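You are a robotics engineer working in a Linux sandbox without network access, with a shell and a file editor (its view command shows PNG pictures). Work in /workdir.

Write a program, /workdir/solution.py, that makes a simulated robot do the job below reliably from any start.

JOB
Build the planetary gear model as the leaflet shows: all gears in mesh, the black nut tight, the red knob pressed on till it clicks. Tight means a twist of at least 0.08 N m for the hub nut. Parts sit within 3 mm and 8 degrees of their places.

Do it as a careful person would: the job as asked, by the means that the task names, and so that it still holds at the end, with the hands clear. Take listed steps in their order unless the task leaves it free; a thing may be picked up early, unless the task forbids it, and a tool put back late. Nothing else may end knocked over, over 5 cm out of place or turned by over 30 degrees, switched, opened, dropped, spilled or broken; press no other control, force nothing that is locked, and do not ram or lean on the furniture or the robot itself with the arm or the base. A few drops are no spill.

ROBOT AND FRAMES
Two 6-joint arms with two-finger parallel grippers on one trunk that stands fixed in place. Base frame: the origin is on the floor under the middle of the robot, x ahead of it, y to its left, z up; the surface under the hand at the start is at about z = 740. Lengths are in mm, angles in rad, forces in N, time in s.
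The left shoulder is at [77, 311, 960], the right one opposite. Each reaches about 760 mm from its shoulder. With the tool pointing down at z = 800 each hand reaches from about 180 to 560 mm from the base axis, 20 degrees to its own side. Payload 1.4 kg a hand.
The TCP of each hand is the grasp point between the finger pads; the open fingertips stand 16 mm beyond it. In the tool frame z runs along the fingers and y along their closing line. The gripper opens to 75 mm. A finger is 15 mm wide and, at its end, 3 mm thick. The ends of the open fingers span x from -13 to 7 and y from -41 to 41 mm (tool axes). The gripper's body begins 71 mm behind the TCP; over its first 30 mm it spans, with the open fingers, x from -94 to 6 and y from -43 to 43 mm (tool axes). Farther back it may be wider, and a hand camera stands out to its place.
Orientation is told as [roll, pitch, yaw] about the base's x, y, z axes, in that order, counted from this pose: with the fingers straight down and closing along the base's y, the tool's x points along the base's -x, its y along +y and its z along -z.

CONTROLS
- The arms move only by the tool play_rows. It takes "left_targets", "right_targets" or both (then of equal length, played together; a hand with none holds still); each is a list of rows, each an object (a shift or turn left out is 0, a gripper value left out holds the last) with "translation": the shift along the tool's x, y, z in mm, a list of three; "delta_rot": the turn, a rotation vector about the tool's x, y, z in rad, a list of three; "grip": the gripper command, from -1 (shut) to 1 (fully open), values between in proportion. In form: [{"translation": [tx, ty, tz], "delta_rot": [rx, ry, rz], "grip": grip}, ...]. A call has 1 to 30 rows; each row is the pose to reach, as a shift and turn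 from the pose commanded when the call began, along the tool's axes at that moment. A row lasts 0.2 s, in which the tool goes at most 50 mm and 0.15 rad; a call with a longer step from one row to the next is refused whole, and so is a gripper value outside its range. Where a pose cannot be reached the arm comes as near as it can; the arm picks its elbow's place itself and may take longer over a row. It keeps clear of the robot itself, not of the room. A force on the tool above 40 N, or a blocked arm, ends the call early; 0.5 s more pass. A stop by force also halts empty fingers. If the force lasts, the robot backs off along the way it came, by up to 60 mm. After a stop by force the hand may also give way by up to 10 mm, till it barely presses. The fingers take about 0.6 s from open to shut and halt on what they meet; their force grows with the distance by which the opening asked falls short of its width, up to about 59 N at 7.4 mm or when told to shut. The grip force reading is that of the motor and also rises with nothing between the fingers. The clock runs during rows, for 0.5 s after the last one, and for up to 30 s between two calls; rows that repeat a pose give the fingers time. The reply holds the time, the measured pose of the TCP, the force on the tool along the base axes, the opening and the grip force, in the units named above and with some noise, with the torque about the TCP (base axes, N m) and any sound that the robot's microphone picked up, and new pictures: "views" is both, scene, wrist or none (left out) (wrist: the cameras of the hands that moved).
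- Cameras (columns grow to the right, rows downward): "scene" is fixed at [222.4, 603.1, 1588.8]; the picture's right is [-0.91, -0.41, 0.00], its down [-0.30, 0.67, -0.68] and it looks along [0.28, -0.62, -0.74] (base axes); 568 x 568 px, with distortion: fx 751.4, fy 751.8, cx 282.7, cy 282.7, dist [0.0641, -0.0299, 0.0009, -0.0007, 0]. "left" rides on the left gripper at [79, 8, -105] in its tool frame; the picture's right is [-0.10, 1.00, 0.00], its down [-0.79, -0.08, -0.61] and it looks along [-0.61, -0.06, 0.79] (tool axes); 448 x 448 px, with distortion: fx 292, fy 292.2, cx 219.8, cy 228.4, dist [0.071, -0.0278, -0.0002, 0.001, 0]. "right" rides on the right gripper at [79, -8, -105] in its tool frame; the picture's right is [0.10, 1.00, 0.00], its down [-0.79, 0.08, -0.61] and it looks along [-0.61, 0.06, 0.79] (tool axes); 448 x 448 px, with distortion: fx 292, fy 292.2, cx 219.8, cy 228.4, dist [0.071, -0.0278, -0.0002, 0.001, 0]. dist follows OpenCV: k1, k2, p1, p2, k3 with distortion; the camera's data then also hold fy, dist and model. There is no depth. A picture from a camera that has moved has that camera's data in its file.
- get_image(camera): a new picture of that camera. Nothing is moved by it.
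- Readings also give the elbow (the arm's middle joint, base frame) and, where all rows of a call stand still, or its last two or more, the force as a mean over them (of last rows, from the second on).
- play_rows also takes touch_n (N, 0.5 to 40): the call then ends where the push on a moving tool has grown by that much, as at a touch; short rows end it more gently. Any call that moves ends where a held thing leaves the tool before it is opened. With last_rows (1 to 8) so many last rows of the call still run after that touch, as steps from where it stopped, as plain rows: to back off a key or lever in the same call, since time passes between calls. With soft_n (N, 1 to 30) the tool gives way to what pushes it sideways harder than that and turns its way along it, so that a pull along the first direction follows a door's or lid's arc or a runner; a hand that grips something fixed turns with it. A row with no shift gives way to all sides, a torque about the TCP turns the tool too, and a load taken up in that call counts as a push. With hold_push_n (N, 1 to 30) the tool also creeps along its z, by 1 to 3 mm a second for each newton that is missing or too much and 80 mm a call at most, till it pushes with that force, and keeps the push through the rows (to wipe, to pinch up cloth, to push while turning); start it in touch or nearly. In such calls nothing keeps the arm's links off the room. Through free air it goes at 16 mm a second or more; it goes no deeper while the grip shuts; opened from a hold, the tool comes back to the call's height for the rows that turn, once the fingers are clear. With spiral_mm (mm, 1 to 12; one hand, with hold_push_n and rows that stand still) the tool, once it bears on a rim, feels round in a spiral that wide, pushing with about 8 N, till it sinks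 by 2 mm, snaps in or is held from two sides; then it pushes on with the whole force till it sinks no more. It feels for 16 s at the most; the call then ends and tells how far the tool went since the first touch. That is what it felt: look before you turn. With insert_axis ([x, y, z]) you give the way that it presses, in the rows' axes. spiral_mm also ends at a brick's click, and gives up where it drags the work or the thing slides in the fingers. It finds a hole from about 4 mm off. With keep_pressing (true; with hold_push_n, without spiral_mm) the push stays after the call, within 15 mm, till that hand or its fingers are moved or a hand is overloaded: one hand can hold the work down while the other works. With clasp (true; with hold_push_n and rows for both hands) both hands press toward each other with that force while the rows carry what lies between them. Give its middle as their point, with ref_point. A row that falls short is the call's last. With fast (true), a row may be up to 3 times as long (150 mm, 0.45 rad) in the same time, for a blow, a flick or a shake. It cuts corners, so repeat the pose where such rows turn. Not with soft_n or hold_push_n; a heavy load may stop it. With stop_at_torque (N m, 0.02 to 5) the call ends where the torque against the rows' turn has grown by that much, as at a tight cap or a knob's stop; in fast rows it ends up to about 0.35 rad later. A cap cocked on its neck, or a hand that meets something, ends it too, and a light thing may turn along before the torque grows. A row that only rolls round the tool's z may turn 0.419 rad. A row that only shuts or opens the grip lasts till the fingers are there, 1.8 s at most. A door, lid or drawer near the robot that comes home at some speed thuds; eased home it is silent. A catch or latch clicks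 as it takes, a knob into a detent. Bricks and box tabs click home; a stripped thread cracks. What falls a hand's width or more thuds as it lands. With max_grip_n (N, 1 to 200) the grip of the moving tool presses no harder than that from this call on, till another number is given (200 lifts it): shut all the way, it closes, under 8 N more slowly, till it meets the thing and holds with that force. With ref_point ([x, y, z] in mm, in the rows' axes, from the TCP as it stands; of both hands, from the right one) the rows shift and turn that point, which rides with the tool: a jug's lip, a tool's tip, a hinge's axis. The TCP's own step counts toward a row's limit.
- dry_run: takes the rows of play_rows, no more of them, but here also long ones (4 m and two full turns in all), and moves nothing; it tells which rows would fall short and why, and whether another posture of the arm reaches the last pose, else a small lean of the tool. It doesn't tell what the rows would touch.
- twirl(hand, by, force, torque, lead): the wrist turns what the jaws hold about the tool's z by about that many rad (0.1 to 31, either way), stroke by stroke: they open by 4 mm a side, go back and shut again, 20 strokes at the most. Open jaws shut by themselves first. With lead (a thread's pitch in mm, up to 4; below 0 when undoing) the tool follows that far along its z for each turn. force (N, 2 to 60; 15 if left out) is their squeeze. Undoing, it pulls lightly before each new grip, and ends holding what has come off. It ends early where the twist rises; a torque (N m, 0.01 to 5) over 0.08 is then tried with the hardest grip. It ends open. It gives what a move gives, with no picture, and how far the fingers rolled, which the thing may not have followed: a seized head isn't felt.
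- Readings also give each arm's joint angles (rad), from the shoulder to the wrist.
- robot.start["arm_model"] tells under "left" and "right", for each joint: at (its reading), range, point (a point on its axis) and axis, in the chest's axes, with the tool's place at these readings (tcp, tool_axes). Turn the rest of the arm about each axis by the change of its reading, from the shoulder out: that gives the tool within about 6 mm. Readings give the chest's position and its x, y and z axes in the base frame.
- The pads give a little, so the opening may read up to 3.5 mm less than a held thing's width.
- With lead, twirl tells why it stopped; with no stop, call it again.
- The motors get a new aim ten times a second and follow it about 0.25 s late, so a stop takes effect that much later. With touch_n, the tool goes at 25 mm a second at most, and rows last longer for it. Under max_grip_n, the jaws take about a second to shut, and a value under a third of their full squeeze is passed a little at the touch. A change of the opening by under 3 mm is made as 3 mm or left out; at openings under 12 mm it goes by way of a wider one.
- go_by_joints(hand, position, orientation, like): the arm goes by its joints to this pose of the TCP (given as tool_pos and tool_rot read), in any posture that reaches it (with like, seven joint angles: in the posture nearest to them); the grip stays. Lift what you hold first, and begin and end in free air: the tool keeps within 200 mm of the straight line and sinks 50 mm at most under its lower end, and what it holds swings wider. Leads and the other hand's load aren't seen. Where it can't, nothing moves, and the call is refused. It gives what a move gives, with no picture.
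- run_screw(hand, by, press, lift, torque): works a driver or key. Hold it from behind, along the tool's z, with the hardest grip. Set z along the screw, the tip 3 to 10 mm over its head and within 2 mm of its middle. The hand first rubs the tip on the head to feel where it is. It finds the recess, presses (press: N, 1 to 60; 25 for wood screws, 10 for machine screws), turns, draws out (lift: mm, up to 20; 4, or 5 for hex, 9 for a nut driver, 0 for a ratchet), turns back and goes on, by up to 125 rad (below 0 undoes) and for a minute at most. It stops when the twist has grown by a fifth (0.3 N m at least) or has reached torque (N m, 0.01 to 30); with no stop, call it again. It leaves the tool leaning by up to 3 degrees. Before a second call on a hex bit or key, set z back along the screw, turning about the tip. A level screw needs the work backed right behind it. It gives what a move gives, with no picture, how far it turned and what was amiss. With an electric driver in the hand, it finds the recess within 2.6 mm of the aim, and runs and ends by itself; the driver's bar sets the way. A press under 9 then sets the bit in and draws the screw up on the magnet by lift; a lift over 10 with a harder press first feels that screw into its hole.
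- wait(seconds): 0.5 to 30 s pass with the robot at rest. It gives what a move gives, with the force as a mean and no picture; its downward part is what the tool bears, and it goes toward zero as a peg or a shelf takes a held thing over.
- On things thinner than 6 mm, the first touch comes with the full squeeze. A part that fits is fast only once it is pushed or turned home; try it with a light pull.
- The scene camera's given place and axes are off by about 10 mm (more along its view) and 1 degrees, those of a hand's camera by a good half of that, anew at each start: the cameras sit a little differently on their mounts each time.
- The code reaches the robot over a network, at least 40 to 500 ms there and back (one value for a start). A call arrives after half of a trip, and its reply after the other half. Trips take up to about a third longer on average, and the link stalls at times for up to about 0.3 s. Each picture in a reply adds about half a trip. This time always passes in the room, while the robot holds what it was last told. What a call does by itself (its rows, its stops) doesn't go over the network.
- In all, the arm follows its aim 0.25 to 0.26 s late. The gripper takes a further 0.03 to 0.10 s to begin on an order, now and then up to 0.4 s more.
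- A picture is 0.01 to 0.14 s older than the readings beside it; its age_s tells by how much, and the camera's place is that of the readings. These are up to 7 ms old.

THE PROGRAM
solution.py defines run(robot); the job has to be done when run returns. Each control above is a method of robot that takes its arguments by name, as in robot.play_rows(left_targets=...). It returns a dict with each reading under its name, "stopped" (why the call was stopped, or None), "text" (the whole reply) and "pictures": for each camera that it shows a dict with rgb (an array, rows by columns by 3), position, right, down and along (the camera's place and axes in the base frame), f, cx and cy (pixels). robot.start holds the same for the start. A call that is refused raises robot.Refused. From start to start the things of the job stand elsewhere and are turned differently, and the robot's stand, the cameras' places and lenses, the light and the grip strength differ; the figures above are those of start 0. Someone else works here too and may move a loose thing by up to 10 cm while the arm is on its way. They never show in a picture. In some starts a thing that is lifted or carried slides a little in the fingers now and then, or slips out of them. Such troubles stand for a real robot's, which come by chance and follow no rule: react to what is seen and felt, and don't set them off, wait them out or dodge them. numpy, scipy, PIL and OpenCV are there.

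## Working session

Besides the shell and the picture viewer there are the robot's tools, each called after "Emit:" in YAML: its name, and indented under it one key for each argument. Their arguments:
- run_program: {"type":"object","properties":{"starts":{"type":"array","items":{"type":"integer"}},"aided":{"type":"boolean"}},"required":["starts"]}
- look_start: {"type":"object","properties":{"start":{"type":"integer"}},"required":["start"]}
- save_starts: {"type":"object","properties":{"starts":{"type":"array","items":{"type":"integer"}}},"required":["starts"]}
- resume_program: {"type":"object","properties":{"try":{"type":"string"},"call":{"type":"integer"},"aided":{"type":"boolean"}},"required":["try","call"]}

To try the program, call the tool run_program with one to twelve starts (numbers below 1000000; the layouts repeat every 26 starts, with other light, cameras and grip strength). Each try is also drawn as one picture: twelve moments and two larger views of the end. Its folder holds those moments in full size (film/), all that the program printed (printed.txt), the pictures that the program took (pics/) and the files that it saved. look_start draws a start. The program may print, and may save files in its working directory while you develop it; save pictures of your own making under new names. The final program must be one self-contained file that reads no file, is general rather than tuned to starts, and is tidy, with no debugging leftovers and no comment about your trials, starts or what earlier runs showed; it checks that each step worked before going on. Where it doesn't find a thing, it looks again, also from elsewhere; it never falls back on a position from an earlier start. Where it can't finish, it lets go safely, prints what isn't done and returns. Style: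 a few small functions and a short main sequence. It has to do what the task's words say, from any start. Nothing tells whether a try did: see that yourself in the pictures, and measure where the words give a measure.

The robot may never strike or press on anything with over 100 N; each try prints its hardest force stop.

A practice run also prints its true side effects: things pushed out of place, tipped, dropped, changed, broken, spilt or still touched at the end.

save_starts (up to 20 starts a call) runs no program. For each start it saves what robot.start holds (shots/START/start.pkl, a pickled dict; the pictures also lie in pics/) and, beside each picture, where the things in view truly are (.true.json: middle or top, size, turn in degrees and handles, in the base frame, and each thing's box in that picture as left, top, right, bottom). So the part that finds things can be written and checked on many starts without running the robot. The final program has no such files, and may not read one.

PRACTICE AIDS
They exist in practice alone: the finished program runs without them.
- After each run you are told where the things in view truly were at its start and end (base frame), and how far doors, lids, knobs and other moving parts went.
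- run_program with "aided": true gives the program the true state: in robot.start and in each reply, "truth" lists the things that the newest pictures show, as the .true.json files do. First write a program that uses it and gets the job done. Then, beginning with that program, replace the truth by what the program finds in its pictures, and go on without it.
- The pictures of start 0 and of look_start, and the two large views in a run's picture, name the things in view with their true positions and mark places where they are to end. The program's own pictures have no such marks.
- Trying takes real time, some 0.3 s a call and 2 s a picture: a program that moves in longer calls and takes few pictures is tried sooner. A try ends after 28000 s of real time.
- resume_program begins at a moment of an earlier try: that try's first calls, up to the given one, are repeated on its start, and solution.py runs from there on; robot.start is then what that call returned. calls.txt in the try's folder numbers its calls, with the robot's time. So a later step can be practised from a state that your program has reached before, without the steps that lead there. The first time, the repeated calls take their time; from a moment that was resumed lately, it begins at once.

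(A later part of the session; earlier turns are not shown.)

```bash
cd /workdir/src; cat e_kin.py f_arm.py h_plan.py
```

```text
# ---------------------------------------------------------------- the arms' geometry

DOWN = np.diag([-1.0, 1, -1, 1])
UPPER_ARM, FOREARM, WRIST, HAND = 264.0, np.array([245.0, 60.0]), 74.0, np.array([44.0, 0, 166.3])
# Joints are counted so that both arms share them: swing, shoulder, elbow, pitch, lean, roll.
LOW_LIMITS, HIGH_LIMITS = np.array([-2.5, -1.45, -1.05, -3.0, -1.45, -2.0]), np.array([2.5, 2.0, 1.2, -0.1, 1.45, 2.0])


def tool_of(foot, joints):
    """The tool's frame, for an arm whose swing axis passes through foot at the shoulder's height."""
    swing, shoulder, elbow, pitch, lean, roll = joints
    return (flat(*foot, swing) @ flat(20) @ tipped(shoulder) @ flat(z=UPPER_ARM) @ tipped(elbow) @ flat(FOREARM[0], 0, FOREARM[1])
            @ tipped(pitch) @ flat(z=-WRIST) @ pose(rotation=turn([lean, 0, 0])) @ flat(yaw=roll) @ DOWN @ flat(*HAND))


def joints_of(foot, tools):
    """The joints for one or many tool frames, and how far (rad) they are inside their limits."""
    x, y, z = np.moveaxis(tools[..., :3, 3] - tools[..., :3, :3] @ HAND - foot, -1, 0)
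    swing, axes = np.arctan2(y, x), (tools @ DOWN)[..., :3, :3]
    cos, sin = np.cos(swing)[..., None], np.sin(swing)[..., None]
    out, side = cos * axes[..., 0, :] + sin * axes[..., 1, :], cos * axes[..., 1, :] - sin * axes[..., 0, :]
    slope = np.arctan2(out[..., 2], axes[..., 2, 2])
    ahead, up = np.hypot(x, y) - 20 + WRIST * np.sin(slope), z + WRIST * np.cos(slope)
    fore = length(FOREARM)
    bend = np.arccos(np.clip((ahead ** 2 + up ** 2 - UPPER_ARM ** 2 - fore ** 2) / (2 * UPPER_ARM * fore), -1, 1))
    shoulder = np.arctan2(ahead, up) - np.arctan2(fore * np.sin(bend), UPPER_ARM + fore * np.cos(bend))
    elbow = bend - np.arctan2(*FOREARM)
    lean, roll = -np.arcsin(np.clip(side[..., 2], -1, 1)), np.arctan2(side[..., 0], side[..., 1])
    joints = np.stack([swing, shoulder, elbow, slope - shoulder - elbow, lean, roll], -1)
    return joints, np.minimum(joints - LOW_LIMITS, HIGH_LIMITS - joints).min(-1)


def off_trunk(tools):
    """How far (mm) the gripper's back, fingers and camera stay from the space that the robot keeps round its trunk."""
    x, _, z, _ = np.moveaxis(tools @ np.array([[-70, 0, -92, 1], [-18, 0, -24, 1], [90, 0, -105, 1]]).T, -2, 0)
    return (np.hypot(np.maximum(x - 186, 0), np.maximum(z - 860, 0)) - [50, 30, 10]).min(-1)


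def sag(joints):
    """What the links' own weight adds to the joints' readings."""
    upper, fore, hand = np.cumsum(joints[1:4])
    return np.array([0, 10 * np.sin(upper) - 7 * np.cos(fore), 7 * np.cos(fore), -7 * np.sin(hand), 0, 0]) / 1000


def levers(joints, point=(0, 0, 0)):
    """How fast a point of the tool rises with each joint."""
    heights = [carry(tool_of(np.zeros(3), joints + step), point)[2] for step in np.r_[np.zeros((1, 6)), np.eye(6) / 1000]]
    return (np.array(heights[1:]) - heights[0]) * 1000


# ---------------------------------------------------------------- one arm

FRICTION = np.array([8.5, 26, 18, 15, 15, 14]) / 1000  # rad by which a joint trails its command
BACKLASH = np.array([3.1, 1.7, 0.5, 0.4, 1.7, 1.9]) / 1000  # rad by which it trails its own reading
RUN_UP = np.array([8, 20, 15, 20, 14, 14]) / 1000  # rad that it needs to settle into sliding one way
STIFFNESS = np.array([80, 80, 80, 10, 10, 10]) * 1000.0  # N mm per rad
AHEAD = joints_of(np.zeros(3), flat(300, 0, -60) @ DOWN)[0]


class Mishap(Exception):
    """A step went wrong in a way that calls for a fresh look."""


class Arm:
    """Moves one hand by its joints, and knows where it truly is from the readings and what its camera taught it."""

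    def __init__(self, robot, side):
        self.robot, self.side, self.sign = robot, side, 1 if side == "left" else -1
        self.told_foot = np.array(robot.start["chest position"]) + [60, 300 * self.sign, 0]
        self.grip, self.weight, self.load, self.hold, self.parked, self.clicks = 1.0, 0.0, None, None, False, 0
        self.note(robot.start)
        self.aim, self.unsure, self.partner, self.trim = self.read, True, None, np.zeros((2, 6))
        picture = robot.start["pictures"][side]
        self.wood = wood_in(picture["rgb"][:len(picture["rgb"]) // 3])
        self.told_mount = self.seen_mount = inv(self.read) @ View(picture, self.wood).pose
        self.correct(np.zeros(15))

    def correct(self, errors):
        """Allows for these errors of the joints' readings, the camera's mount and the foot's place.
        Straight ahead of the shoulder, those of the joints turn the tool without shifting it."""
        self.errors, self.offsets, self.mount = errors, errors[:6], nudged(np.eye(4), errors[6:12]) @ self.seen_mount
        self.foot = self.told_foot + errors[12:] + (tool_of(self.told_foot, AHEAD) - tool_of(self.told_foot, AHEAD + self.offsets))[:3, 3]

    def note(self, reply):
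        self.reply, self.opening = reply, reply[self.side + "_opening"]
        rotation = Rotation.from_euler("xyz", reply[self.side + "_tool_rot"]).as_matrix()
        self.read = pose(reply[self.side + "_tool_pos"], rotation) @ DOWN
        self.clicks += "snap" in reply["text"] or "click" in reply["text"]

    @property
    def joints(self):
        read, aim = joints_of(self.told_foot, np.array([self.read, self.aim]))[0]
        return read + self.offsets + sag(read) + BACKLASH * np.tanh(4 * (read - aim) / FRICTION)

    @property
    def tool(self):
        return tool_of(self.foot, self.joints)

    def solve(self, frame):
        """The joints for a tool frame; beyond the arm's reach, the tool leans outward till it gets there."""
        x, y = unit(frame[:2, 3] - self.foot[:2])
        joints, room = joints_of(self.foot, np.array([nudged(frame, [0, 0, 0, y * lean, -x * lean, 0]) for lean in np.arange(0, 0.8, 0.02)]))
        return np.clip(joints[(room > 0).argmax()], LOW_LIMITS, HIGH_LIMITS)

    def look(self):
        view = View(self.robot.get_image(camera=self.side)["pictures"][self.side], self.wood)
        self.read = view.pose @ inv(self.told_mount)
        view.arm, view.joints, view.opening = self, self.joints - self.offsets, self.opening
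        self.place(view)
        keep(view)  # dev
        return view

    def place(self, view):
        view.tool = tool_of(self.foot, view.joints + self.offsets)
        view.pose, view.blockers = view.tool @ self.mount, [(fingers(view.opening), view.tool), (BODY, view.tool)]

    def own(self, view):
        """The view in the tool's frame."""
        view = copy(view)
        view.pose, view.blockers = self.mount, [(mesh, np.eye(4)) for mesh, _ in view.blockers]
        return view

    def steps(self, start, end):
        """Tool frames from start to end, both joints, each within a row's limits of the one before."""
        step = gap(tool_of(self.told_foot, start), tool_of(self.told_foot, end))
        if length(step[:3]) < 48 and length(step[3:]) < 0.145:
            return [tool_of(self.told_foot, end)]
        return self.steps(start, (start + end) / 2) + self.steps((start + end) / 2, end)

    def send(self, targets):
        """Plays these rows, and tells why they ended early if they did. After a stop, neither arm's aim is known."""
        self.note(self.robot.play_rows(**{self.side + "_targets": targets}))
        remark(self.reply)  # dev
        if self.reply["stopped"]:
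            self.unsure = self.partner.unsure = True
        elif "out of reach" in self.reply["text"]:
            self.unsure = True
            return "out of reach"
        return self.reply["stopped"]

    def take_aim(self):
        """Commands the pose that the arm is in, so that its aim is known again."""
        self.note(self.robot.wait(seconds=0.5))
        self.aim, (position, orientation, like) = self.read, (self.reply[self.side + key] for key in ("_tool_pos", "_tool_rot", "_joint angles"))
        with suppress(self.robot.Refused):
            self.note(self.robot.go_by_joints(hand=self.side, position=position, orientation=orientation, like=like))
            self.unsure = bool(self.reply["stopped"])
            self.partner.unsure |= self.unsure
        log("   resync", self.side, self.unsure, gap(self.aim, self.read)); remark(self.reply)  # dev

    def play(self, rows, push=0.0):
        """Commands these joints, a row each, pushing down with so many newtons; raises Mishap at an early end."""
        if self.unsure:
            self.take_aim()
        loads = self.weight - np.broadcast_to(push, len(rows))
        rows = [row - self.offsets - sag(row) + (load and load * levers(row, PAD) / STIFFNESS) for row, load in zip(rows, loads)]
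        rows = [joints_of(self.told_foot, self.aim)[0], *np.clip(rows, LOW_LIMITS - 0.05, HIGH_LIMITS + 0.06)]
        frames, self.parked = [frame for pair in zip(rows, rows[1:]) for frame in self.steps(*pair)], False
        for first in range(0, len(frames), 30):
            steps, self.aim = inv(self.aim) @ frames[first:first + 30], frames[:first + 30][-1]
            trouble = self.send([{"translation": list(step[:3, 3]), "delta_rot": list(turn_of(step)), "grip": self.grip} for step in steps])
            if trouble:
                self.aim = self.read
                raise Mishap(trouble)

    def open(self, opening):
        self.grip = float(np.clip(opening / 37.5 - 1, -1, 1))
        if self.send([{"grip": self.grip}]):
            self.send([{"grip": self.grip}])

    def follow(self, frames, push=0.0):
        """Moves through the frames, a row each, with each joint's command ahead by its friction."""
        last, lead, rows = self.joints, np.zeros(6), []
        for joints in map(self.solve, frames):
            lead, last = np.clip(lead + 4 * (joints - last), -FRICTION, FRICTION), joints
            rows.append(joints + lead)
        self.play(rows + rows[-1:], np.pad(np.broadcast_to(push, len(rows)), (0, 1), "edge"))

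    def glide(self, goal, pace=12.0):
        start = self.tool
        step = gap(start, goal)
        count = int(max(length(step[:3]) / pace, length(step[3:]) / 0.08)) + 2
        self.follow([nudged(start, step * share) for share in np.arange(1, count + 1) / count])

    def rise(self, height, pace=12.0):
        self.glide(raised(self.tool, height), pace)

    def sink(self, goal, rise=12, depth=0):
        """Backs up, then comes down through the goal and on by depth, with every joint sliding its own fixed way
        so that friction repeats itself. Gives the joints wanted at the end, and the trim for that way."""
        heights = np.r_[np.linspace(rise, 0, 9), -np.linspace(0, depth, int(depth / 4 + 1.9))[1:], -depth]
        path = np.array([self.solve(raised(goal, height)) for height in heights])
        way = np.array([1, 1, 1 if path[8, 2] > path[0, 2] else -1, -1, -1, 1])
        trim = self.trim[int(way[2] > 0)]
        fade = np.maximum(1 - (1 - heights[:, None] / rise) * [1.6, 1, 1, 1, 1.6, 1.6], 0)
        path -= way * np.maximum(RUN_UP - way * (path[8] - path[0]), 0) * fade
        self.play([path[0] - way * FRICTION] * 2 + list(path + way * FRICTION + trim))
        return path[-1], trim

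    def land(self, goal, within=2.0, rise=12):
        """Comes to rest on a goal in free air, and learns from the miss."""
        for _ in range(3):
            wanted, trim = self.sink(goal, rise)
            miss = gap(self.tool, goal)
            if length(miss[:3]) < 7:
                trim[:] = np.clip(trim + 0.4 * (wanted - self.joints), -0.02, 0.02)
            log("   land", miss[:3], np.degrees(miss[3:]), (self.joints - wanted) * 1000, trim * 1000)  # dev
            if length(miss[:3] * [1, 1, 0.5]) < within:
                break

    def points(self):
        """Points of the hand and its load, in the tool's frame."""
        return np.r_[hand_points(self.opening), carry(self.hold, self.load.kind.points)] if self.load else hand_points(self.opening)

    def travel(self, goal, parts, floor=70):
        """Goes to the goal by the joints, as high as the parts on the way require; on long ways, floor mm up at least."""
        relief, points = Relief([part for part in parts if part is not self.load], 15), self.points()
        start, end = self.joints, self.solve(goal)
        ends = gap(self.tool, goal)
        relief.heights = np.maximum(relief.heights + 15, TABLE + floor * (length(ends[:2]) > 60))
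        count = int(max(length(ends[:3]) / 36, np.abs(end - start).max() / 0.1, length(ends[3:]) / 0.11)) + 3
        frames = [tool_of(self.foot, joints) for joints in np.linspace(start, end, count)]
        needs = ndimage.maximum_filter1d(np.maximum([-relief.headroom(carry(frame, points)) for frame in frames], 0), 3)
        lifts = np.minimum(np.maximum.accumulate(needs), np.maximum.accumulate(needs[::-1])[::-1])
        rows = [self.solve(raised(frame, lift)) for frame, lift in zip(frames, lifts)]
        if lifts[0] > 3:
            self.rise(lifts[0])
        leads = FRICTION * np.clip((end - start) * 20, -1, 1)
        self.play([row + leads for row in rows[1:] + rows[-1:]])
        if lifts[-1] > 3:
            self.glide(goal)


# ---------------------------------------------------------------- choosing the hand, the grip and the place

Grip = namedtuple("Grip", "frame width fits")  # the tool's frame in the part's; whether it will do for building in
Move = namedtuple("Move", "arm grip goal final")
PITCHES = (0, 0.25, 0.45, 0.6, 0.72, 0.82, -0.45)
PLAY = 16  # mm by which the fingers open wider than the part


def grips(width, spots, fits=True, pitches=PITCHES, frame=np.eye(4)):
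    """Grips with the pads' middle at each (x, y, z, yaw), the tool pitched about the line on which they close."""
    return [Grip(frame @ flat(*spot) @ tipped(-pitch) @ DOWN @ pose(-PAD), width, fits and abs(pitch) < 0.3)
            for spot in spots for pitch in pitches]


def all_round(x, y, z, count=24, start=0.0):
    return [(x, y, z, start + yaw) for yaw in circle(count)]


LAID = inv(KNOB.rests[0])
RIGHTING = grips(18.8, [(6, 0, 9.4, np.pi)], False, [0.72], LAID)[0]  # a grip by which the lying knob can be stood up
GRIPS = {
    BASE: grips(7.6, all_round(0, 0, 57)),
    BEARING: grips(21, all_round(0, 0, 6.5)),
    PLANET: grips(39.7, all_round(0, 0, 8, 12, np.pi / 12)),
    SUN: grips(20, all_round(0, 0, 23)) + grips(18, all_round(0, 0, 31), False, (0.9, 1.0)),
    RING: grips(13.4, [spot for angle in circle(18) + np.pi / 36 for spot in all_round(57.9 * np.cos(angle), 57.9 * np.sin(angle), 8, 2, angle + np.pi / 2)]),
    KEEPER: [grip for skew in (0, -0.35, 0.35) for x, y in PINS for grip in grips(19, all_round(x, y, 5.5, 2, np.arctan2(y, x) + skew), not skew)],
    CRANK: grips(25, all_round(0, 0, 5.5, 2)) + grips(6, all_round(52, 0, 16), False),
    NUT: grips(27.4, all_round(0, 0, 11)),
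    KNOB: (grips(18.8, all_round(0, 0, 19)) + grips(18.8, all_round(6, 0, 9.4, 2), False, (*PITCHES, -0.25, -0.6), LAID)
           + grips(26, all_round(0, 0, 9, 2, np.pi / 2), False, frame=LAID)),
}


def strain(arm, tools, spare=0.04):
    """How awkward each of these tool frames is for the arm; infinite if it can't come down on it with some rad to spare."""
    (joints, room), high, trunk = joints_of(arm.foot, tools), joints_of(arm.foot, raised(tools, 25))[1], off_trunk(tools)
    cost = 2 * np.arccos(np.clip(-tools[..., 2, 2], -1, 1)) + 0.15 * np.abs(joints[..., 5]) + 2 * np.maximum(0.35 - room, 0)
    return np.where((np.minimum(room, high) > spare) & (trunk > 12), cost + np.maximum(40 - trunk, 0) / 60, np.inf)


def crowding(reliefs, tool, openings):
    """How close the hand comes to other things there, by a narrow and a wide relief; infinite if it would touch."""
    points = carry(tool, np.concatenate([hand_points(opening) for opening in openings]))
    narrow, wide = (relief.headroom(points) for relief in reliefs)
    return np.inf if narrow < -3.5 else 0.6 * (wide < -3.5)


def best_move(bench, arms, part, goals, costs, final, spare=0.04):
    """The easiest way for one of the arms to take the part to one of the goals, or None."""
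    reliefs, options, sunk = [Relief(bench.others(part), margin) for margin in (3, 8)], [], part.sunk
    for arm, grip in product(arms, GRIPS[part.kind]):
        tool = part.frame @ grip.frame
        cost = strain(arm, tool) if grip.fits or not final else np.inf
        if cost < np.inf and len(goals):
            way = gap(arm.tool, tool)
            cost += 6 * abs(tool[2, 1]) + 0.1 * length(way[3:]) + 0.2 * arm.parked - (length(way[:2]) < 25 and length(way[3:]) < 0.07)
            cost += crowding(reliefs, raised(tool, sunk), (grip.width, grip.width + PLAY))
            totals = cost + costs + strain(arm, goals @ grip.frame, spare) * (1 + final)
            options += [(totals[index], Move(arm, grip, goals[index], final)) for index in totals.argsort()[:24]]
    best, found = np.inf, None
    for cost, move in sorted(options, key=lambda option: option[0]):
        if cost >= best:
            break
        cost += crowding(reliefs, move.goal @ move.grip.frame, (move.grip.width, move.grip.width + 10))
        if cost < best:
            best, found = cost, move
    if found: log("plan", part.kind.name, found.arm.side, "final" if final else found.goal[:3, 3], "cost %.2f" % best, "tilt %.2f" % tilt_of(part.frame @ found.grip.frame @ DOWN), "rolls", [joints_of(found.arm.foot, f @ found.grip.frame)[0][5].round(1) for f in (part.frame, found.goal)])  # dev
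    return found


def clear_of_trunk(frames):
    """Whether a base in each of these frames leaves the hand room at all its pins."""
    return (frames[..., 0, :2] @ np.transpose(PINS)).min(-1) + frames[..., 0, 3] > 291


def builders(bench):
    """The arms that reach all over the base with the fingers pointing down."""
    return [arm for arm in bench.arms if 250 < length((bench.base.centre - arm.foot)[:2]) < 435 and clear_of_trunk(bench.base.frame)]


def free_places(bench, part, rests, arms):
    """Frames in which the part would lie on bare table, handy for one of these arms; and what speaks against each."""
    bare = (Relief(bench.others(part), 0).heights == TABLE) * bench.table
    cells = np.mgrid[0:480:20, 200:1200:20].reshape(2, -1).T
    room = cv2.distanceTransform(bare, cv2.DIST_L2, 5)[tuple(cells.T)] - part.kind.radius
    spots = cells + Relief.CORNER
    strays, ways = np.array([np.abs(length(spots - arm.foot[:2]) - 350) for arm in arms]), length(spots - part.centre[:2])
    cramp = np.maximum((110 if part.kind is KNOB else 50) - room, 0) / 30 + np.maximum(310 - spots[:, 0], 0) / 50
    costs = strays.min(0) / 100 + cramp + ways / 1000 + (ways < 40)
    if part is bench.base:
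        costs += np.minimum(strays.max(0), 100) / 50
    good = np.flatnonzero((room > (8 if part is bench.base else 22)) & (strays.min(0) < 75) & (spots[:, 0] > 240))
    good = good[costs[good].argsort()[:150]]
    middle = pose(-part.kind.middle * [1, 1, 0])
    turns = [flat(yaw=yaw) @ middle @ rest for yaw in circle(12) for rest in rests]
    frames = (np.array([flat(*spot, TABLE) for spot in spots[good]]).reshape(-1, 1, 4, 4) @ turns).reshape(-1, 4, 4)
    keep = clear_of_trunk(flat(-8) @ frames) | (part is not bench.base)
    return frames[keep], np.repeat(costs[good], len(turns))[keep]


def next_move(bench, arms, part, seats):
    """Straight to a seat if a grip allows it; else to a place on the table from which one will, upright if that can be done."""
    takers, lying = len(seats) and builders(bench) or bench.arms, tilt_of(part.frame) > 1
    move = best_move(bench, arms, part, seats, 0, True, 0.28 if builders(bench) else 0.04)
    choices = [([np.eye(4)], [grip for grip in GRIPS[part.kind] if grip.fits]), (part.kind.rests[:1], [RIGHTING])]
    for rests, later in choices[:1 + lying]:
        if not move:
            goals, costs = free_places(bench, part, rests, takers)
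            costs += 3 * np.min([strain(arm, goals @ grip.frame) for arm in takers for grip in later], 0)
            move = best_move(bench, arms, part, goals, costs, False)
    return move


def best_drag(bench, arms, part):
    """The arm, and the tool frames from and to which its shut fingertips can drag the part nearer: they come down
    beyond its hub and catch on that, or in its hole."""
    reliefs, points = [Relief(bench.others(part), margin) for margin in (3, 8)], part.points
    axis = part.centre if tilt_of(part.frame) > 1 else part.frame[:3, 3]
    radii, options, lift = length((points - axis)[:, :2]), [], [0, 0, part.sunk]
    for arm, side, lean, aside in product(arms, (-1, 1), np.arange(0.6, 1.2, 0.05), (0, -0.4, 0.4, -0.8, 0.8)):
        top = flat(*axis[:2], points[radii < radii.min() + 4, 2].max(), np.arctan2(*(axis - arm.foot)[1::-1]))
        start = top @ flat(17 - radii.min()) @ tipped(-lean) @ flat(yaw=side * np.pi / 2) @ DOWN @ flat(-1, 0, -16)
        shift, cost = top[:3, :3] @ [-70 * np.cos(aside), 70 * np.sin(aside), 0], strain(arm, start)
        if cost < np.inf:
            cost += 2 * abs(aside) + 0.1 * length(gap(arm.tool, start)[3:])
            cost += 3 * (min(reliefs[1].headroom(points + lift + share * shift) for share in (0.5, 1)) < -5)
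            cost += sum(crowding(reliefs, pose(lift + share * shift) @ start, (0,)) for share in (0, 0.5, 1))
        options.append((cost, arm, start, pose(shift) @ start))
    cost, *drag = min(options, key=lambda option: option[0])
    log("drag", part.kind.name, drag[0].side, "cost %.2f" % cost, "tilt %.2f" % tilt_of(drag[1] @ DOWN))  # dev
    if cost == np.inf:
        part.lost = True
        raise Mishap(f"the {part.kind.name} is out of reach")
    return drag
```

```bash
cd /workdir/src; cat g_bench.py
```

```text
# ---------------------------------------------------------------- finding things

LYING = [4, 4, 3, 0.012, 0.012, 0.15]  # the doubt about a part that lies on the table
ARM_DOUBT = np.r_[0.007, 0.006, 0.006, 0.045, 0.035, 0.045, [0.5] * 3, [0.007] * 3, 3, 3, 2]  # that about an arm's errors
REACH = 790  # mm from an arm's foot within which its fingertips get at a thing
COUNTS = {RACK: 1, PLANET: 3, SUN: 1, RING: 1, KEEPER: 1, CRANK: 1, NUT: 1, KNOB: 1, BEARING: 3}


def viewpoints(arm, point, distance, parts, yaws=(0, -0.5, 0.5, -1, 1, -1.4, 1.4), pitches=(0, 0.2, 0.4, 0.6, 0.8)):
    """Free tool frames from which the point shows in the middle of the picture's open half, plainest first."""
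    heading, frames = np.arctan2(*(point - arm.foot)[1::-1]), []
    relief, points = Relief([part for part in parts if part is not arm.load], 15), arm.points()
    for yaw, pitch in sorted(((yaw, pitch) for yaw in yaws for pitch in pitches), key=lambda pair: abs(pair[0]) + 1.5 * abs(pair[1])):
        frame = pose(point) @ flat(yaw=heading + yaw) @ tipped(-pitch) @ DOWN @ pose(np.array([0.33, 0, -0.94]) * distance - arm.mount[:3, 3])
        if joints_of(arm.foot, frame)[1] > 0.05 and off_trunk(frame) > 15 and relief.headroom(carry(frame, points)) > 20:
            frames.append(frame)
    return frames


def calibrate(arms, groups):
    """Corrects the arms so that all sightings of the base agree. A group holds the sightings of one place, each as
    (view, the base's frame in the camera's). Gives the last place; or None, and changes nothing, if they don't agree."""
    guesses, before = [group[0][0].pose @ group[0][1] for group in groups], [arm.errors for arm in arms]

    def places(values):
        return [flat(*guess[:2, 3] + 30 * part[:2], TABLE, yaw_of(guess) + 0.2 * part[2]) for guess, part in zip(guesses, values[30:].reshape(-1, 3))]

    def misfit(values):
        for arm, errors in zip(arms, values[:30].reshape(2, 15) * ARM_DOUBT):
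            arm.correct(errors)
        gaps = np.ravel([gap(place, tool_of(view.arm.foot, view.joints + view.arm.offsets) @ view.arm.mount @ seen) * [1, 1, 1, 200, 200, 200]
                         for place, group in zip(places(values), groups) for view, seen in group])
        return np.r_[values, gaps / (1 + gaps ** 2 / 2) ** 0.25]

    values = least_squares(misfit, np.zeros(30 + 3 * len(groups)), max_nfev=30).x
    spread = np.percentile(np.abs(misfit(values)[-6 * len(groups[-1]):]), 70)
    log("calibrated %.2f %.1f" % (spread, np.abs(values).max()), [a.errors * ([1e3] * 6 + [1] * 3 + [1e3] * 3 + [1] * 3) for a in arms], truly(Part(BASE, places(values)[-1])))  # dev
    if spread < 2 and np.abs(values).max() < 4.5:
        return places(values)[-1]
    for arm, errors in zip(arms, before):
        arm.correct(errors)


def find_fingers(arm, views):
    """Corrects the camera's mount by where the open fingers show in its pictures."""
    views = [arm.own(view) for view in views if view.arm is arm]
    for view in views:
        view.blockers = [(BODY, flat(20))]
    frame, support = fit(views, fingers(views[0].opening), np.eye(4), [6, 6, 6, 0.002, 0.002, 0.002], widths=(12, 8) + WIDE)
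    log("fingers", frame[:3, 3], support)  # dev
    if support < FOUND:
        raise Mishap(f"the {arm.side} camera doesn't show the fingers")
    arm.seen_mount = inv(frame) @ arm.seen_mount
    arm.correct(arm.errors)


def table_in(views):
    """Which cells of a relief are table: the outline round the largest patch of wood within reach."""
    colours = np.array([top_view(view, Relief.CORNER, np.array(Relief.SHAPE) // 4, TABLE, 4) for view in views])
    spots = Relief.CORNER + 4 * np.moveaxis(np.indices(colours.shape[1:]), 0, 2)
    near = np.any([length(spots - view.arm.foot[:2]) < REACH for view in views], 0)
    patches = ndimage.label(ndimage.binary_opening(near & (2 * (colours == WOOD).sum(0) > (colours < 9).sum(0)), iterations=3))[0]
    cells = np.argwhere(patches == np.bincount(patches.ravel())[1:].argmax() + 1)
    return cv2.fillConvexPoly(np.zeros(Relief.SHAPE, np.uint8), cv2.convexHull(4 * cells[:, ::-1].astype(np.int32)), 1)


def bearing_rests(rack, point):
    """How a bearing seen near this point may lie at the rack: on a peg, leaning on a post, on the strip or beside it."""
    x, y = carry(inv(rack), point)[:2]
    post = min(POSTS, key=lambda post: abs(post[0] - x))
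    distance, rests = np.hypot(x - post[0], y), []
    if distance < 13:
        rests.append(flat(*post, 12))
    if 6 < distance < 24:
        rests.append(flat(*post, 0, np.arctan2(y, x - post[0])) @ flat(14, 0, 8.8) @ tipped(0.37))
    if distance > 12:
        rests.append(flat(x, y, 5 if abs(x) < 75 and abs(y) < 18 else 0))
    return [rack @ rest for rest in rests]


class Bench:
    """The two arms and what is known of the things on the table."""

    def __init__(self, robot):
        self.robot, self.arms = robot, [Arm(robot, "right"), Arm(robot, "left")]
        self.arms[1].partner, self.arms[0].partner = self.arms
        self.parts, self.sightings, self.base, self.table = [], [], None, None
        TRUTH["bench"] = self  # dev

    def all(self, kind):
        return [part for part in self.parts if part.kind is kind]

    def others(self, part):
        """The things that stay where they are when this one is carried."""
        return [other for other in self.parts if other is not part and (part is not self.base or other.seat is None)]

    def around(self, part):
        """The meshes that may hide a part."""
        loads = [arm.load for arm in self.arms]
        return [other.placed for other in self.parts if other not in (part, *loads) and not other.lost
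                and length(other.centre - part.centre) < 30 + other.kind.radius + part.kind.radius]

    def within_reach(self, point):
        cell = np.clip((point[:2] - Relief.CORNER).astype(int), 0, np.subtract(Relief.SHAPE, 1))
        return self.table[tuple(cell)] and point[0] > 190 and any(length((point - arm.foot)[:2]) < REACH for arm in self.arms)

    def go(self, arm, goal):
        self.park(arm.partner)
        arm.travel(goal, self.parts)

    def look_from(self, arm, frame):
        """A picture from this tool frame, or from as near to it as the arm came."""
        with suppress(Mishap):
            self.go(arm, frame)
        return arm.look()

    def park(self, arm):
        if not arm.parked:
            arm.travel(flat(*arm.foot[:2], 0, arm.sign * 0.6) @ flat(270, 0, 940) @ DOWN, self.parts)
            arm.parked = True

    def overview(self):
        views = []
        for arm in self.arms:
            arm.open(75)
            for swing, (reach, pitch) in product((0.8, 0.25, -0.3), ((270, -0.2), (360, 0.1), (450, 0.4))):
                views.append(self.look_from(arm, flat(*arm.foot[:2], 0, -arm.sign * swing) @ flat(reach, 0, 950) @ tipped(-pitch) @ DOWN))
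        return views

    def views_of(self, point, distance, count):
        """Pictures of a point from a few sides, by the nearer arm."""
        arm = min(self.arms, key=lambda arm: length(arm.foot - point))
        arm.open(75)
        frames = next((frames for extra in (0, 50, 120) if (frames := viewpoints(arm, point, distance + extra, self.parts))), [])
        return [self.look_from(arm, frame) for frame in frames[:3 * count:3]]

    def spot(self, views, kind, known=()):
        """The likeliest places of a kind in the views, apart from each other and from the known places, best first."""
        found, taken = [], list(known)
        for view in views:
            axis = view.pose[:3, :3] @ [0, -0.35, 1]
            centre = view.pose[:3, 3] + axis * (TABLE - view.pose[2, 3]) / axis[2]
            for rest in raised(np.array(kind.rests), TABLE):
                for score, frame in search(view, kind, rest, centre, 340, 2.5, count=COUNTS.get(kind, 1) + 2):
                    middle = carry(frame, kind.middle)
                    if score > 0.35 and self.within_reach(middle):
                        found.append(search(view, kind, rest, middle, 30 + kind.radius, 1.5)[0])
        found.sort(key=lambda item: -item[0])
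        log("spot", kind.name, [("%.2f" % s, carry(f, kind.middle)[:2].round()) for s, f in found[:6]])  # dev
        frames = []
        for score, frame in found:
            middle = carry(frame, kind.middle)
            if score > 0.45 and self.within_reach(middle) and all(length((middle - other)[:2]) > 35 for other in taken):
                frames.append(frame)
                taken.append(middle)
        return frames

    def varied_views(self, arm):
        """Pictures of the base from postures that differ as much as they can."""
        arm.open(75)
        for distance in 240, 300, 370:
            frames = viewpoints(arm, self.base.centre - [0, 0, 12], distance, self.parts, pitches=(-0.3, 0, 0.25, 0.5, 0.7))
            if len(frames) > 5:
                break
        joints, chosen = joints_of(arm.foot, np.reshape(frames, (-1, 4, 4)))[0], [0][:len(frames)]
        while len(chosen) < min(7, len(frames)):
            chosen.append(length((joints[:, None] - joints[chosen]) * [1, 1, 1, 1, 1, 0.5]).min(1).argmax())
        for index in sorted(chosen, key=lambda index: joints[index, 5] + joints[index, 4]):
            yield self.look_from(arm, frames[index])

    def sightings_by(self, arm):
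        """The arm's sightings of the bare base from varied postures, clearest first, without the unusually faint ones."""
        found = []
        for view in self.varied_views(arm):
            old = self.base.frame
            guesses = [frame for score, frame in search(view, BASE, flat(z=TABLE), self.base.centre, 190, 2, count=2) if score > 0.4]
            tries = [fit_part([view], BASE, guess, [15, 15, 15, 0.08, 0.08, 0.1], widths=(12, 8, 8) + WIDE) for guess in [*guesses, old]]
            frame, support = max(tries, key=lambda item: item[1] - length((item[0] - old)[:2, 3]) / 1000 - (tilt_of(item[0]) > 0.17))
            log("sight", view.number, frame[:3, 3], np.degrees(turn_of(frame)), "%.2f" % support, ["%.2f" % s for _, s in tries])  # dev
            if support > FOUND and tilt_of(frame) <= 0.17:
                found.append((support, view, inv(view.pose) @ frame))
                self.set_base(on_table(frame))
        found.sort(key=lambda item: -item[0])
        return [(view, seen) for support, view, seen in found if support > found[len(found) // 2][0] - 0.1]

    def learn_arms(self):
        """Calibrates both arms on the bare base; tells whether their sightings of it agree."""
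        group = [sighting for arm in self.arms for sighting in self.sightings_by(arm)]
        frame = calibrate(self.arms, self.sightings + [group]) if len(group) > 5 else None
        if frame is not None:
            self.set_base(frame)
            self.sightings.append(group)
        return frame is not None

    def find_bearings(self, views, guesses=()):
        """The frames of the bearings at the rack, clearest first."""
        rack, found = self.all(RACK)[0], []
        frame, support = fit_part(views, RACK, rack.frame, [6, 6, 4, 0.012, 0.012, 0.05], widths=(8,) + WIDE)
        log("rack", frame[:3, 3], np.degrees(turn_of(frame)), "%.2f" % support)  # dev
        if support > FOUND:
            rack.frame = frame
        darks = [frame for _, frame in search(views[-1], BEARING, raised(rack.frame, 9), rack.centre, 105, 1.0, [BLACK], 6)]
        for rest in (rest for dark in [*darks, *guesses] for rest in bearing_rests(rack.frame, dark[:3, 3])):
            tilt = 0.1 if tilt_of(inv(rack.frame) @ rest) > 0.1 else 0.02
            found.append(fit(views, BEARING.mesh, rest, [3, 3, 0.7, tilt, tilt, 0.01], [rack.placed], WIDE))
        frames = []
        for frame, support in sorted(found, key=lambda item: -item[1]):
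            if all(length((frame - other)[:2, 3]) > 17 for other in frames) and shows(views[-1], BEARING, frame, support, [rack.placed]):
                frames.append(frame)
                log("  bearing", frame[:3, 3], np.degrees(tilt_of(frame)).round(), "%.2f" % support, truly(Part(BEARING, frame)))  # dev
        return frames

    def at_rack(self, part):
        return part.kind is BEARING and any((np.abs(carry(inv(rack.frame), part.centre)[:2]) < [88, 31]).all() for rack in self.all(RACK))

    def floor(self, point):
        """How high over the table a loose part lies at this point: it may have fallen onto the base's plate."""
        return PLATE * (np.abs(carry(inv(self.base.frame), point)[:2]).max() < 68)

    def candidates(self, view, part):
        """The likeliest frames of a loose part in the view, up to a hand's width from where it was."""
        kind, others, old, found = part.kind, self.lookalikes(part), part.centre, []
        for rest, floor in product(kind.rests, {0, self.floor(old)}):
            colours = kind.colours[-1:] if floor else kind.colours
            for score, frame in search(view, kind, raised(rest, TABLE + floor), old, 125 + kind.radius, 1.5, colours, len(others) + 2):
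                middle = carry(frame, kind.middle)
                apart = all(length((middle - other)[:2]) > kind.radius + 5 for other in others)
                if score > (0.15 if floor else 0.3) and apart and self.within_reach(middle) and self.floor(middle) == floor:
                    found.append((score + floor / 100 - length(middle - old) / 500, frame))
        frames = [frame for _, frame in sorted(found, key=lambda item: -item[0])]
        return frames[:3] if part.lost else [*frames[:2], raised(on_table(part.frame), self.floor(old))]

    def notice(self, view, part):
        """Finds a loose part in the view; tells how far it has gone."""
        kind, old = part.kind, part.centre
        if self.at_rack(part):
            frames = [frame for frame in self.find_bearings([view], [part.frame]) if length(frame[:3, 3] - old) < 20]
        else:
            tries = [fit_part([view], kind, frame, self.doubt(part), self.around(part)) for frame in self.candidates(view, part)]
            log("  notice", kind.name, ["%.2f" % s for _, s in tries])  # dev
            frames = [frame for frame, support in sorted(tries, key=lambda item: -item[1])
                      if (support > FAINT or kind is BEARING) and shows(view, kind, frame, support, self.around(part))]
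        if not frames:
            return np.inf
        part.frame, part.lost = turned_like(kind, frames[0], part.frame), False
        log("  noticed", view.number, kind.name, part.centre, part.centre - old, truly(part))  # dev
        return length((part.centre - old)[:2])

    def doubt(self, part):
        return np.add(LYING, [0, 0, 0, 0.05, 0.05, 0] if part.kind is KNOB or tilt_of(part.frame) > 0.1 else 0)

    def locate(self, view, part):
        return self.sight_base(view) if part is self.base else self.notice(view, part)

    def lookalikes(self, part):
        """The middles of the known parts that might be taken for this one."""
        return [other.centre for other in self.parts if other is not part and not other.lost
                and (other.kind is part.kind or {other.kind, part.kind} == {BEARING, NUT})]

    def guesses(self, part):
        """Frames in which a lost part may lie: where it was, near there, at the rack, or anywhere on the table."""
        known, spot = self.lookalikes(part), part.centre * [1, 1, 0] + [0, 0, TABLE]
        yield part.frame
        yield from self.spot(self.views_of(spot, 270, 2), part.kind, known)[:3]
        if part.kind is BEARING:
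            yield from self.racked(known)
        yield from self.spot(self.overview(), part.kind, known)[:3]

    def racked(self, known=()):
        """The frames of the bearings at the rack, apart from those at the known places."""
        rack = self.all(RACK)[0]
        views = [] if rack.lost else self.views_of(rack.centre, 200, 2)
        if not views or self.notice(views[0], rack) > 25:
            self.seek(rack)
            views = self.views_of(rack.centre, 200, 2)
        return [frame for frame in self.find_bearings(views) if all(length(frame[:3, 3] - place) > 15 for place in known)]

    def seek(self, part):
        old = part.frame
        for guess in self.guesses(part):
            part.frame = turned_like(part.kind, guess, old)
            if any(self.locate(view, part) < np.inf for view in self.views_of(part.centre, 170 + part.kind.radius, 1)):
                return
        part.frame = old
        raise Mishap(f"the {part.kind.name} is nowhere to be seen")

    def require(self, part):
        """Makes sure that this part's place is known; looks for other lost ones too, lest anything be set down on them."""
        if part.lost:
            self.seek(part)
        for other in self.parts:
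            if other.lost:
                with suppress(Mishap):
                    self.seek(other)

    def set_base(self, frame):
        self.base.frame = frame
        for part in self.parts:
            if part.seat is not None:
                part.frame = frame @ part.seat

    def base_guesses(self, view):
        """Where the base was, then where the view suggests that it has been slid to."""
        old = on_table(self.base.frame)
        yield old
        for score, guess in search(view, BASE, flat(z=TABLE), old[:3, 3], 220, 2, list(range(1, 9)), count=3):
            if score > 0.2 and length((guess - old)[:2, 3]) < 125:
                yield turned_like(BASE, guess, old)

    def sight_base(self, view):
        """Places the base, and all that is built on it, by this view; tells how far it has gone."""
        old, found = self.base.frame, []
        held = [(view.arm.load.kind.mesh, view.tool @ view.arm.hold)] if view.arm.load else []
        fast = [part for part in self.all(KEEPER) if part.home]
        mesh = joined([(BASE.mesh, np.eye(4))] + [(KEEPER.mesh, part.seat) for part in fast])
        for guess in self.base_guesses(view):
            others = held + [(part.kind.mesh, guess @ part.seat) for part in self.parts if part.seat is not None and part not in (view.arm.load, *fast)]
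            found.append(fit([view], mesh, guess, [6, 6, 4, 0.001, 0.001, 0.03], others, (8,) + WIDE))
            log("  base", view.number, gap(old, found[-1][0]) * [1, 1, 1, 57, 57, 57], "%.2f" % found[-1][1])  # dev
            if found[-1][1] > FOUND:
                break
        frame, support = max(found, key=lambda item: item[1])
        self.base.lost = support < FAINT - 0.02
        if self.base.lost:
            return np.inf
        self.set_base(frame)
        return length((frame - old)[:2, 3])

    def settle(self, view, part, heights=(0,), turns=1):
        """Finds a built-in part over its seat, from these heights and so many turns, and notes how it is turned.
        Tells how far it stands over the seat; infinite if it doesn't show."""
        kind, seat = part.kind, self.base.frame @ part.seat
        tilt = 0.04 if kind is CRANK else 0.02
        doubt = [0.4 + (kind is RING), 0.4 + (kind is RING), 3 if len(heights) > 1 else 0.7, tilt, tilt, 0.15]
        others = self.around(part) + ([(view.arm.load.kind.mesh, view.tool @ view.arm.hold)] if view.arm.load else [])
        tries = [fit([view], kind.mesh, seat @ flat(z=height, yaw=yaw), doubt, others, WIDE[1:3]) for height in heights for yaw in circle(turns, kind.same)]
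        frame, support = fit([view], kind.mesh, max(tries, key=lambda found: found[1])[0], doubt, others, WIDE[2:])
        log("  settle", view.number, kind.name, gap(seat, frame) * [1, 1, 1, 57, 57, 57], "%.2f" % support, "col %.2f" % colour_share(view, kind, frame, others), truly(Part(kind, frame)))  # dev
        if not shows(view, kind, frame, support, others):
            return np.inf
        part.frame, part.seat = frame, part.seat @ flat(yaw=yaw_of(inv(seat) @ frame))
        return gap(seat, frame)[2]

    def survey(self):
        """Calibrates the arms on the base, finds the other parts, and makes sure of each from close by."""
        views = self.overview()
        for arm in self.arms:
            find_fingers(arm, views)
        for view in views:
            view.arm.place(view)
        self.table = table_in(views)
        for frame in self.spot(views, BASE)[:2]:
            self.base = Part(BASE, frame)
            self.parts = [self.base]
            if self.learn_arms() or self.learn_arms():
                break
        else:
            raise Mishap("the base wasn't found")
        for view in views:
            view.arm.place(view)
        self.table = table_in(views)
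        for kind, count in COUNTS.items():
            frames = self.racked() if kind is BEARING else self.spot(views, kind)
            self.parts += [Part(kind, frame) for frame in frames[:count]]
            self.parts += [Part(kind, flat(480, 0, TABLE), lost=True) for _ in range(count - len(frames))]
        for part in sorted(self.parts, key=lambda part: part.centre[1]):
            if part.kind not in (BASE, RACK, BEARING):
                with suppress(Mishap):
                    self.seek(part)
        return True
```

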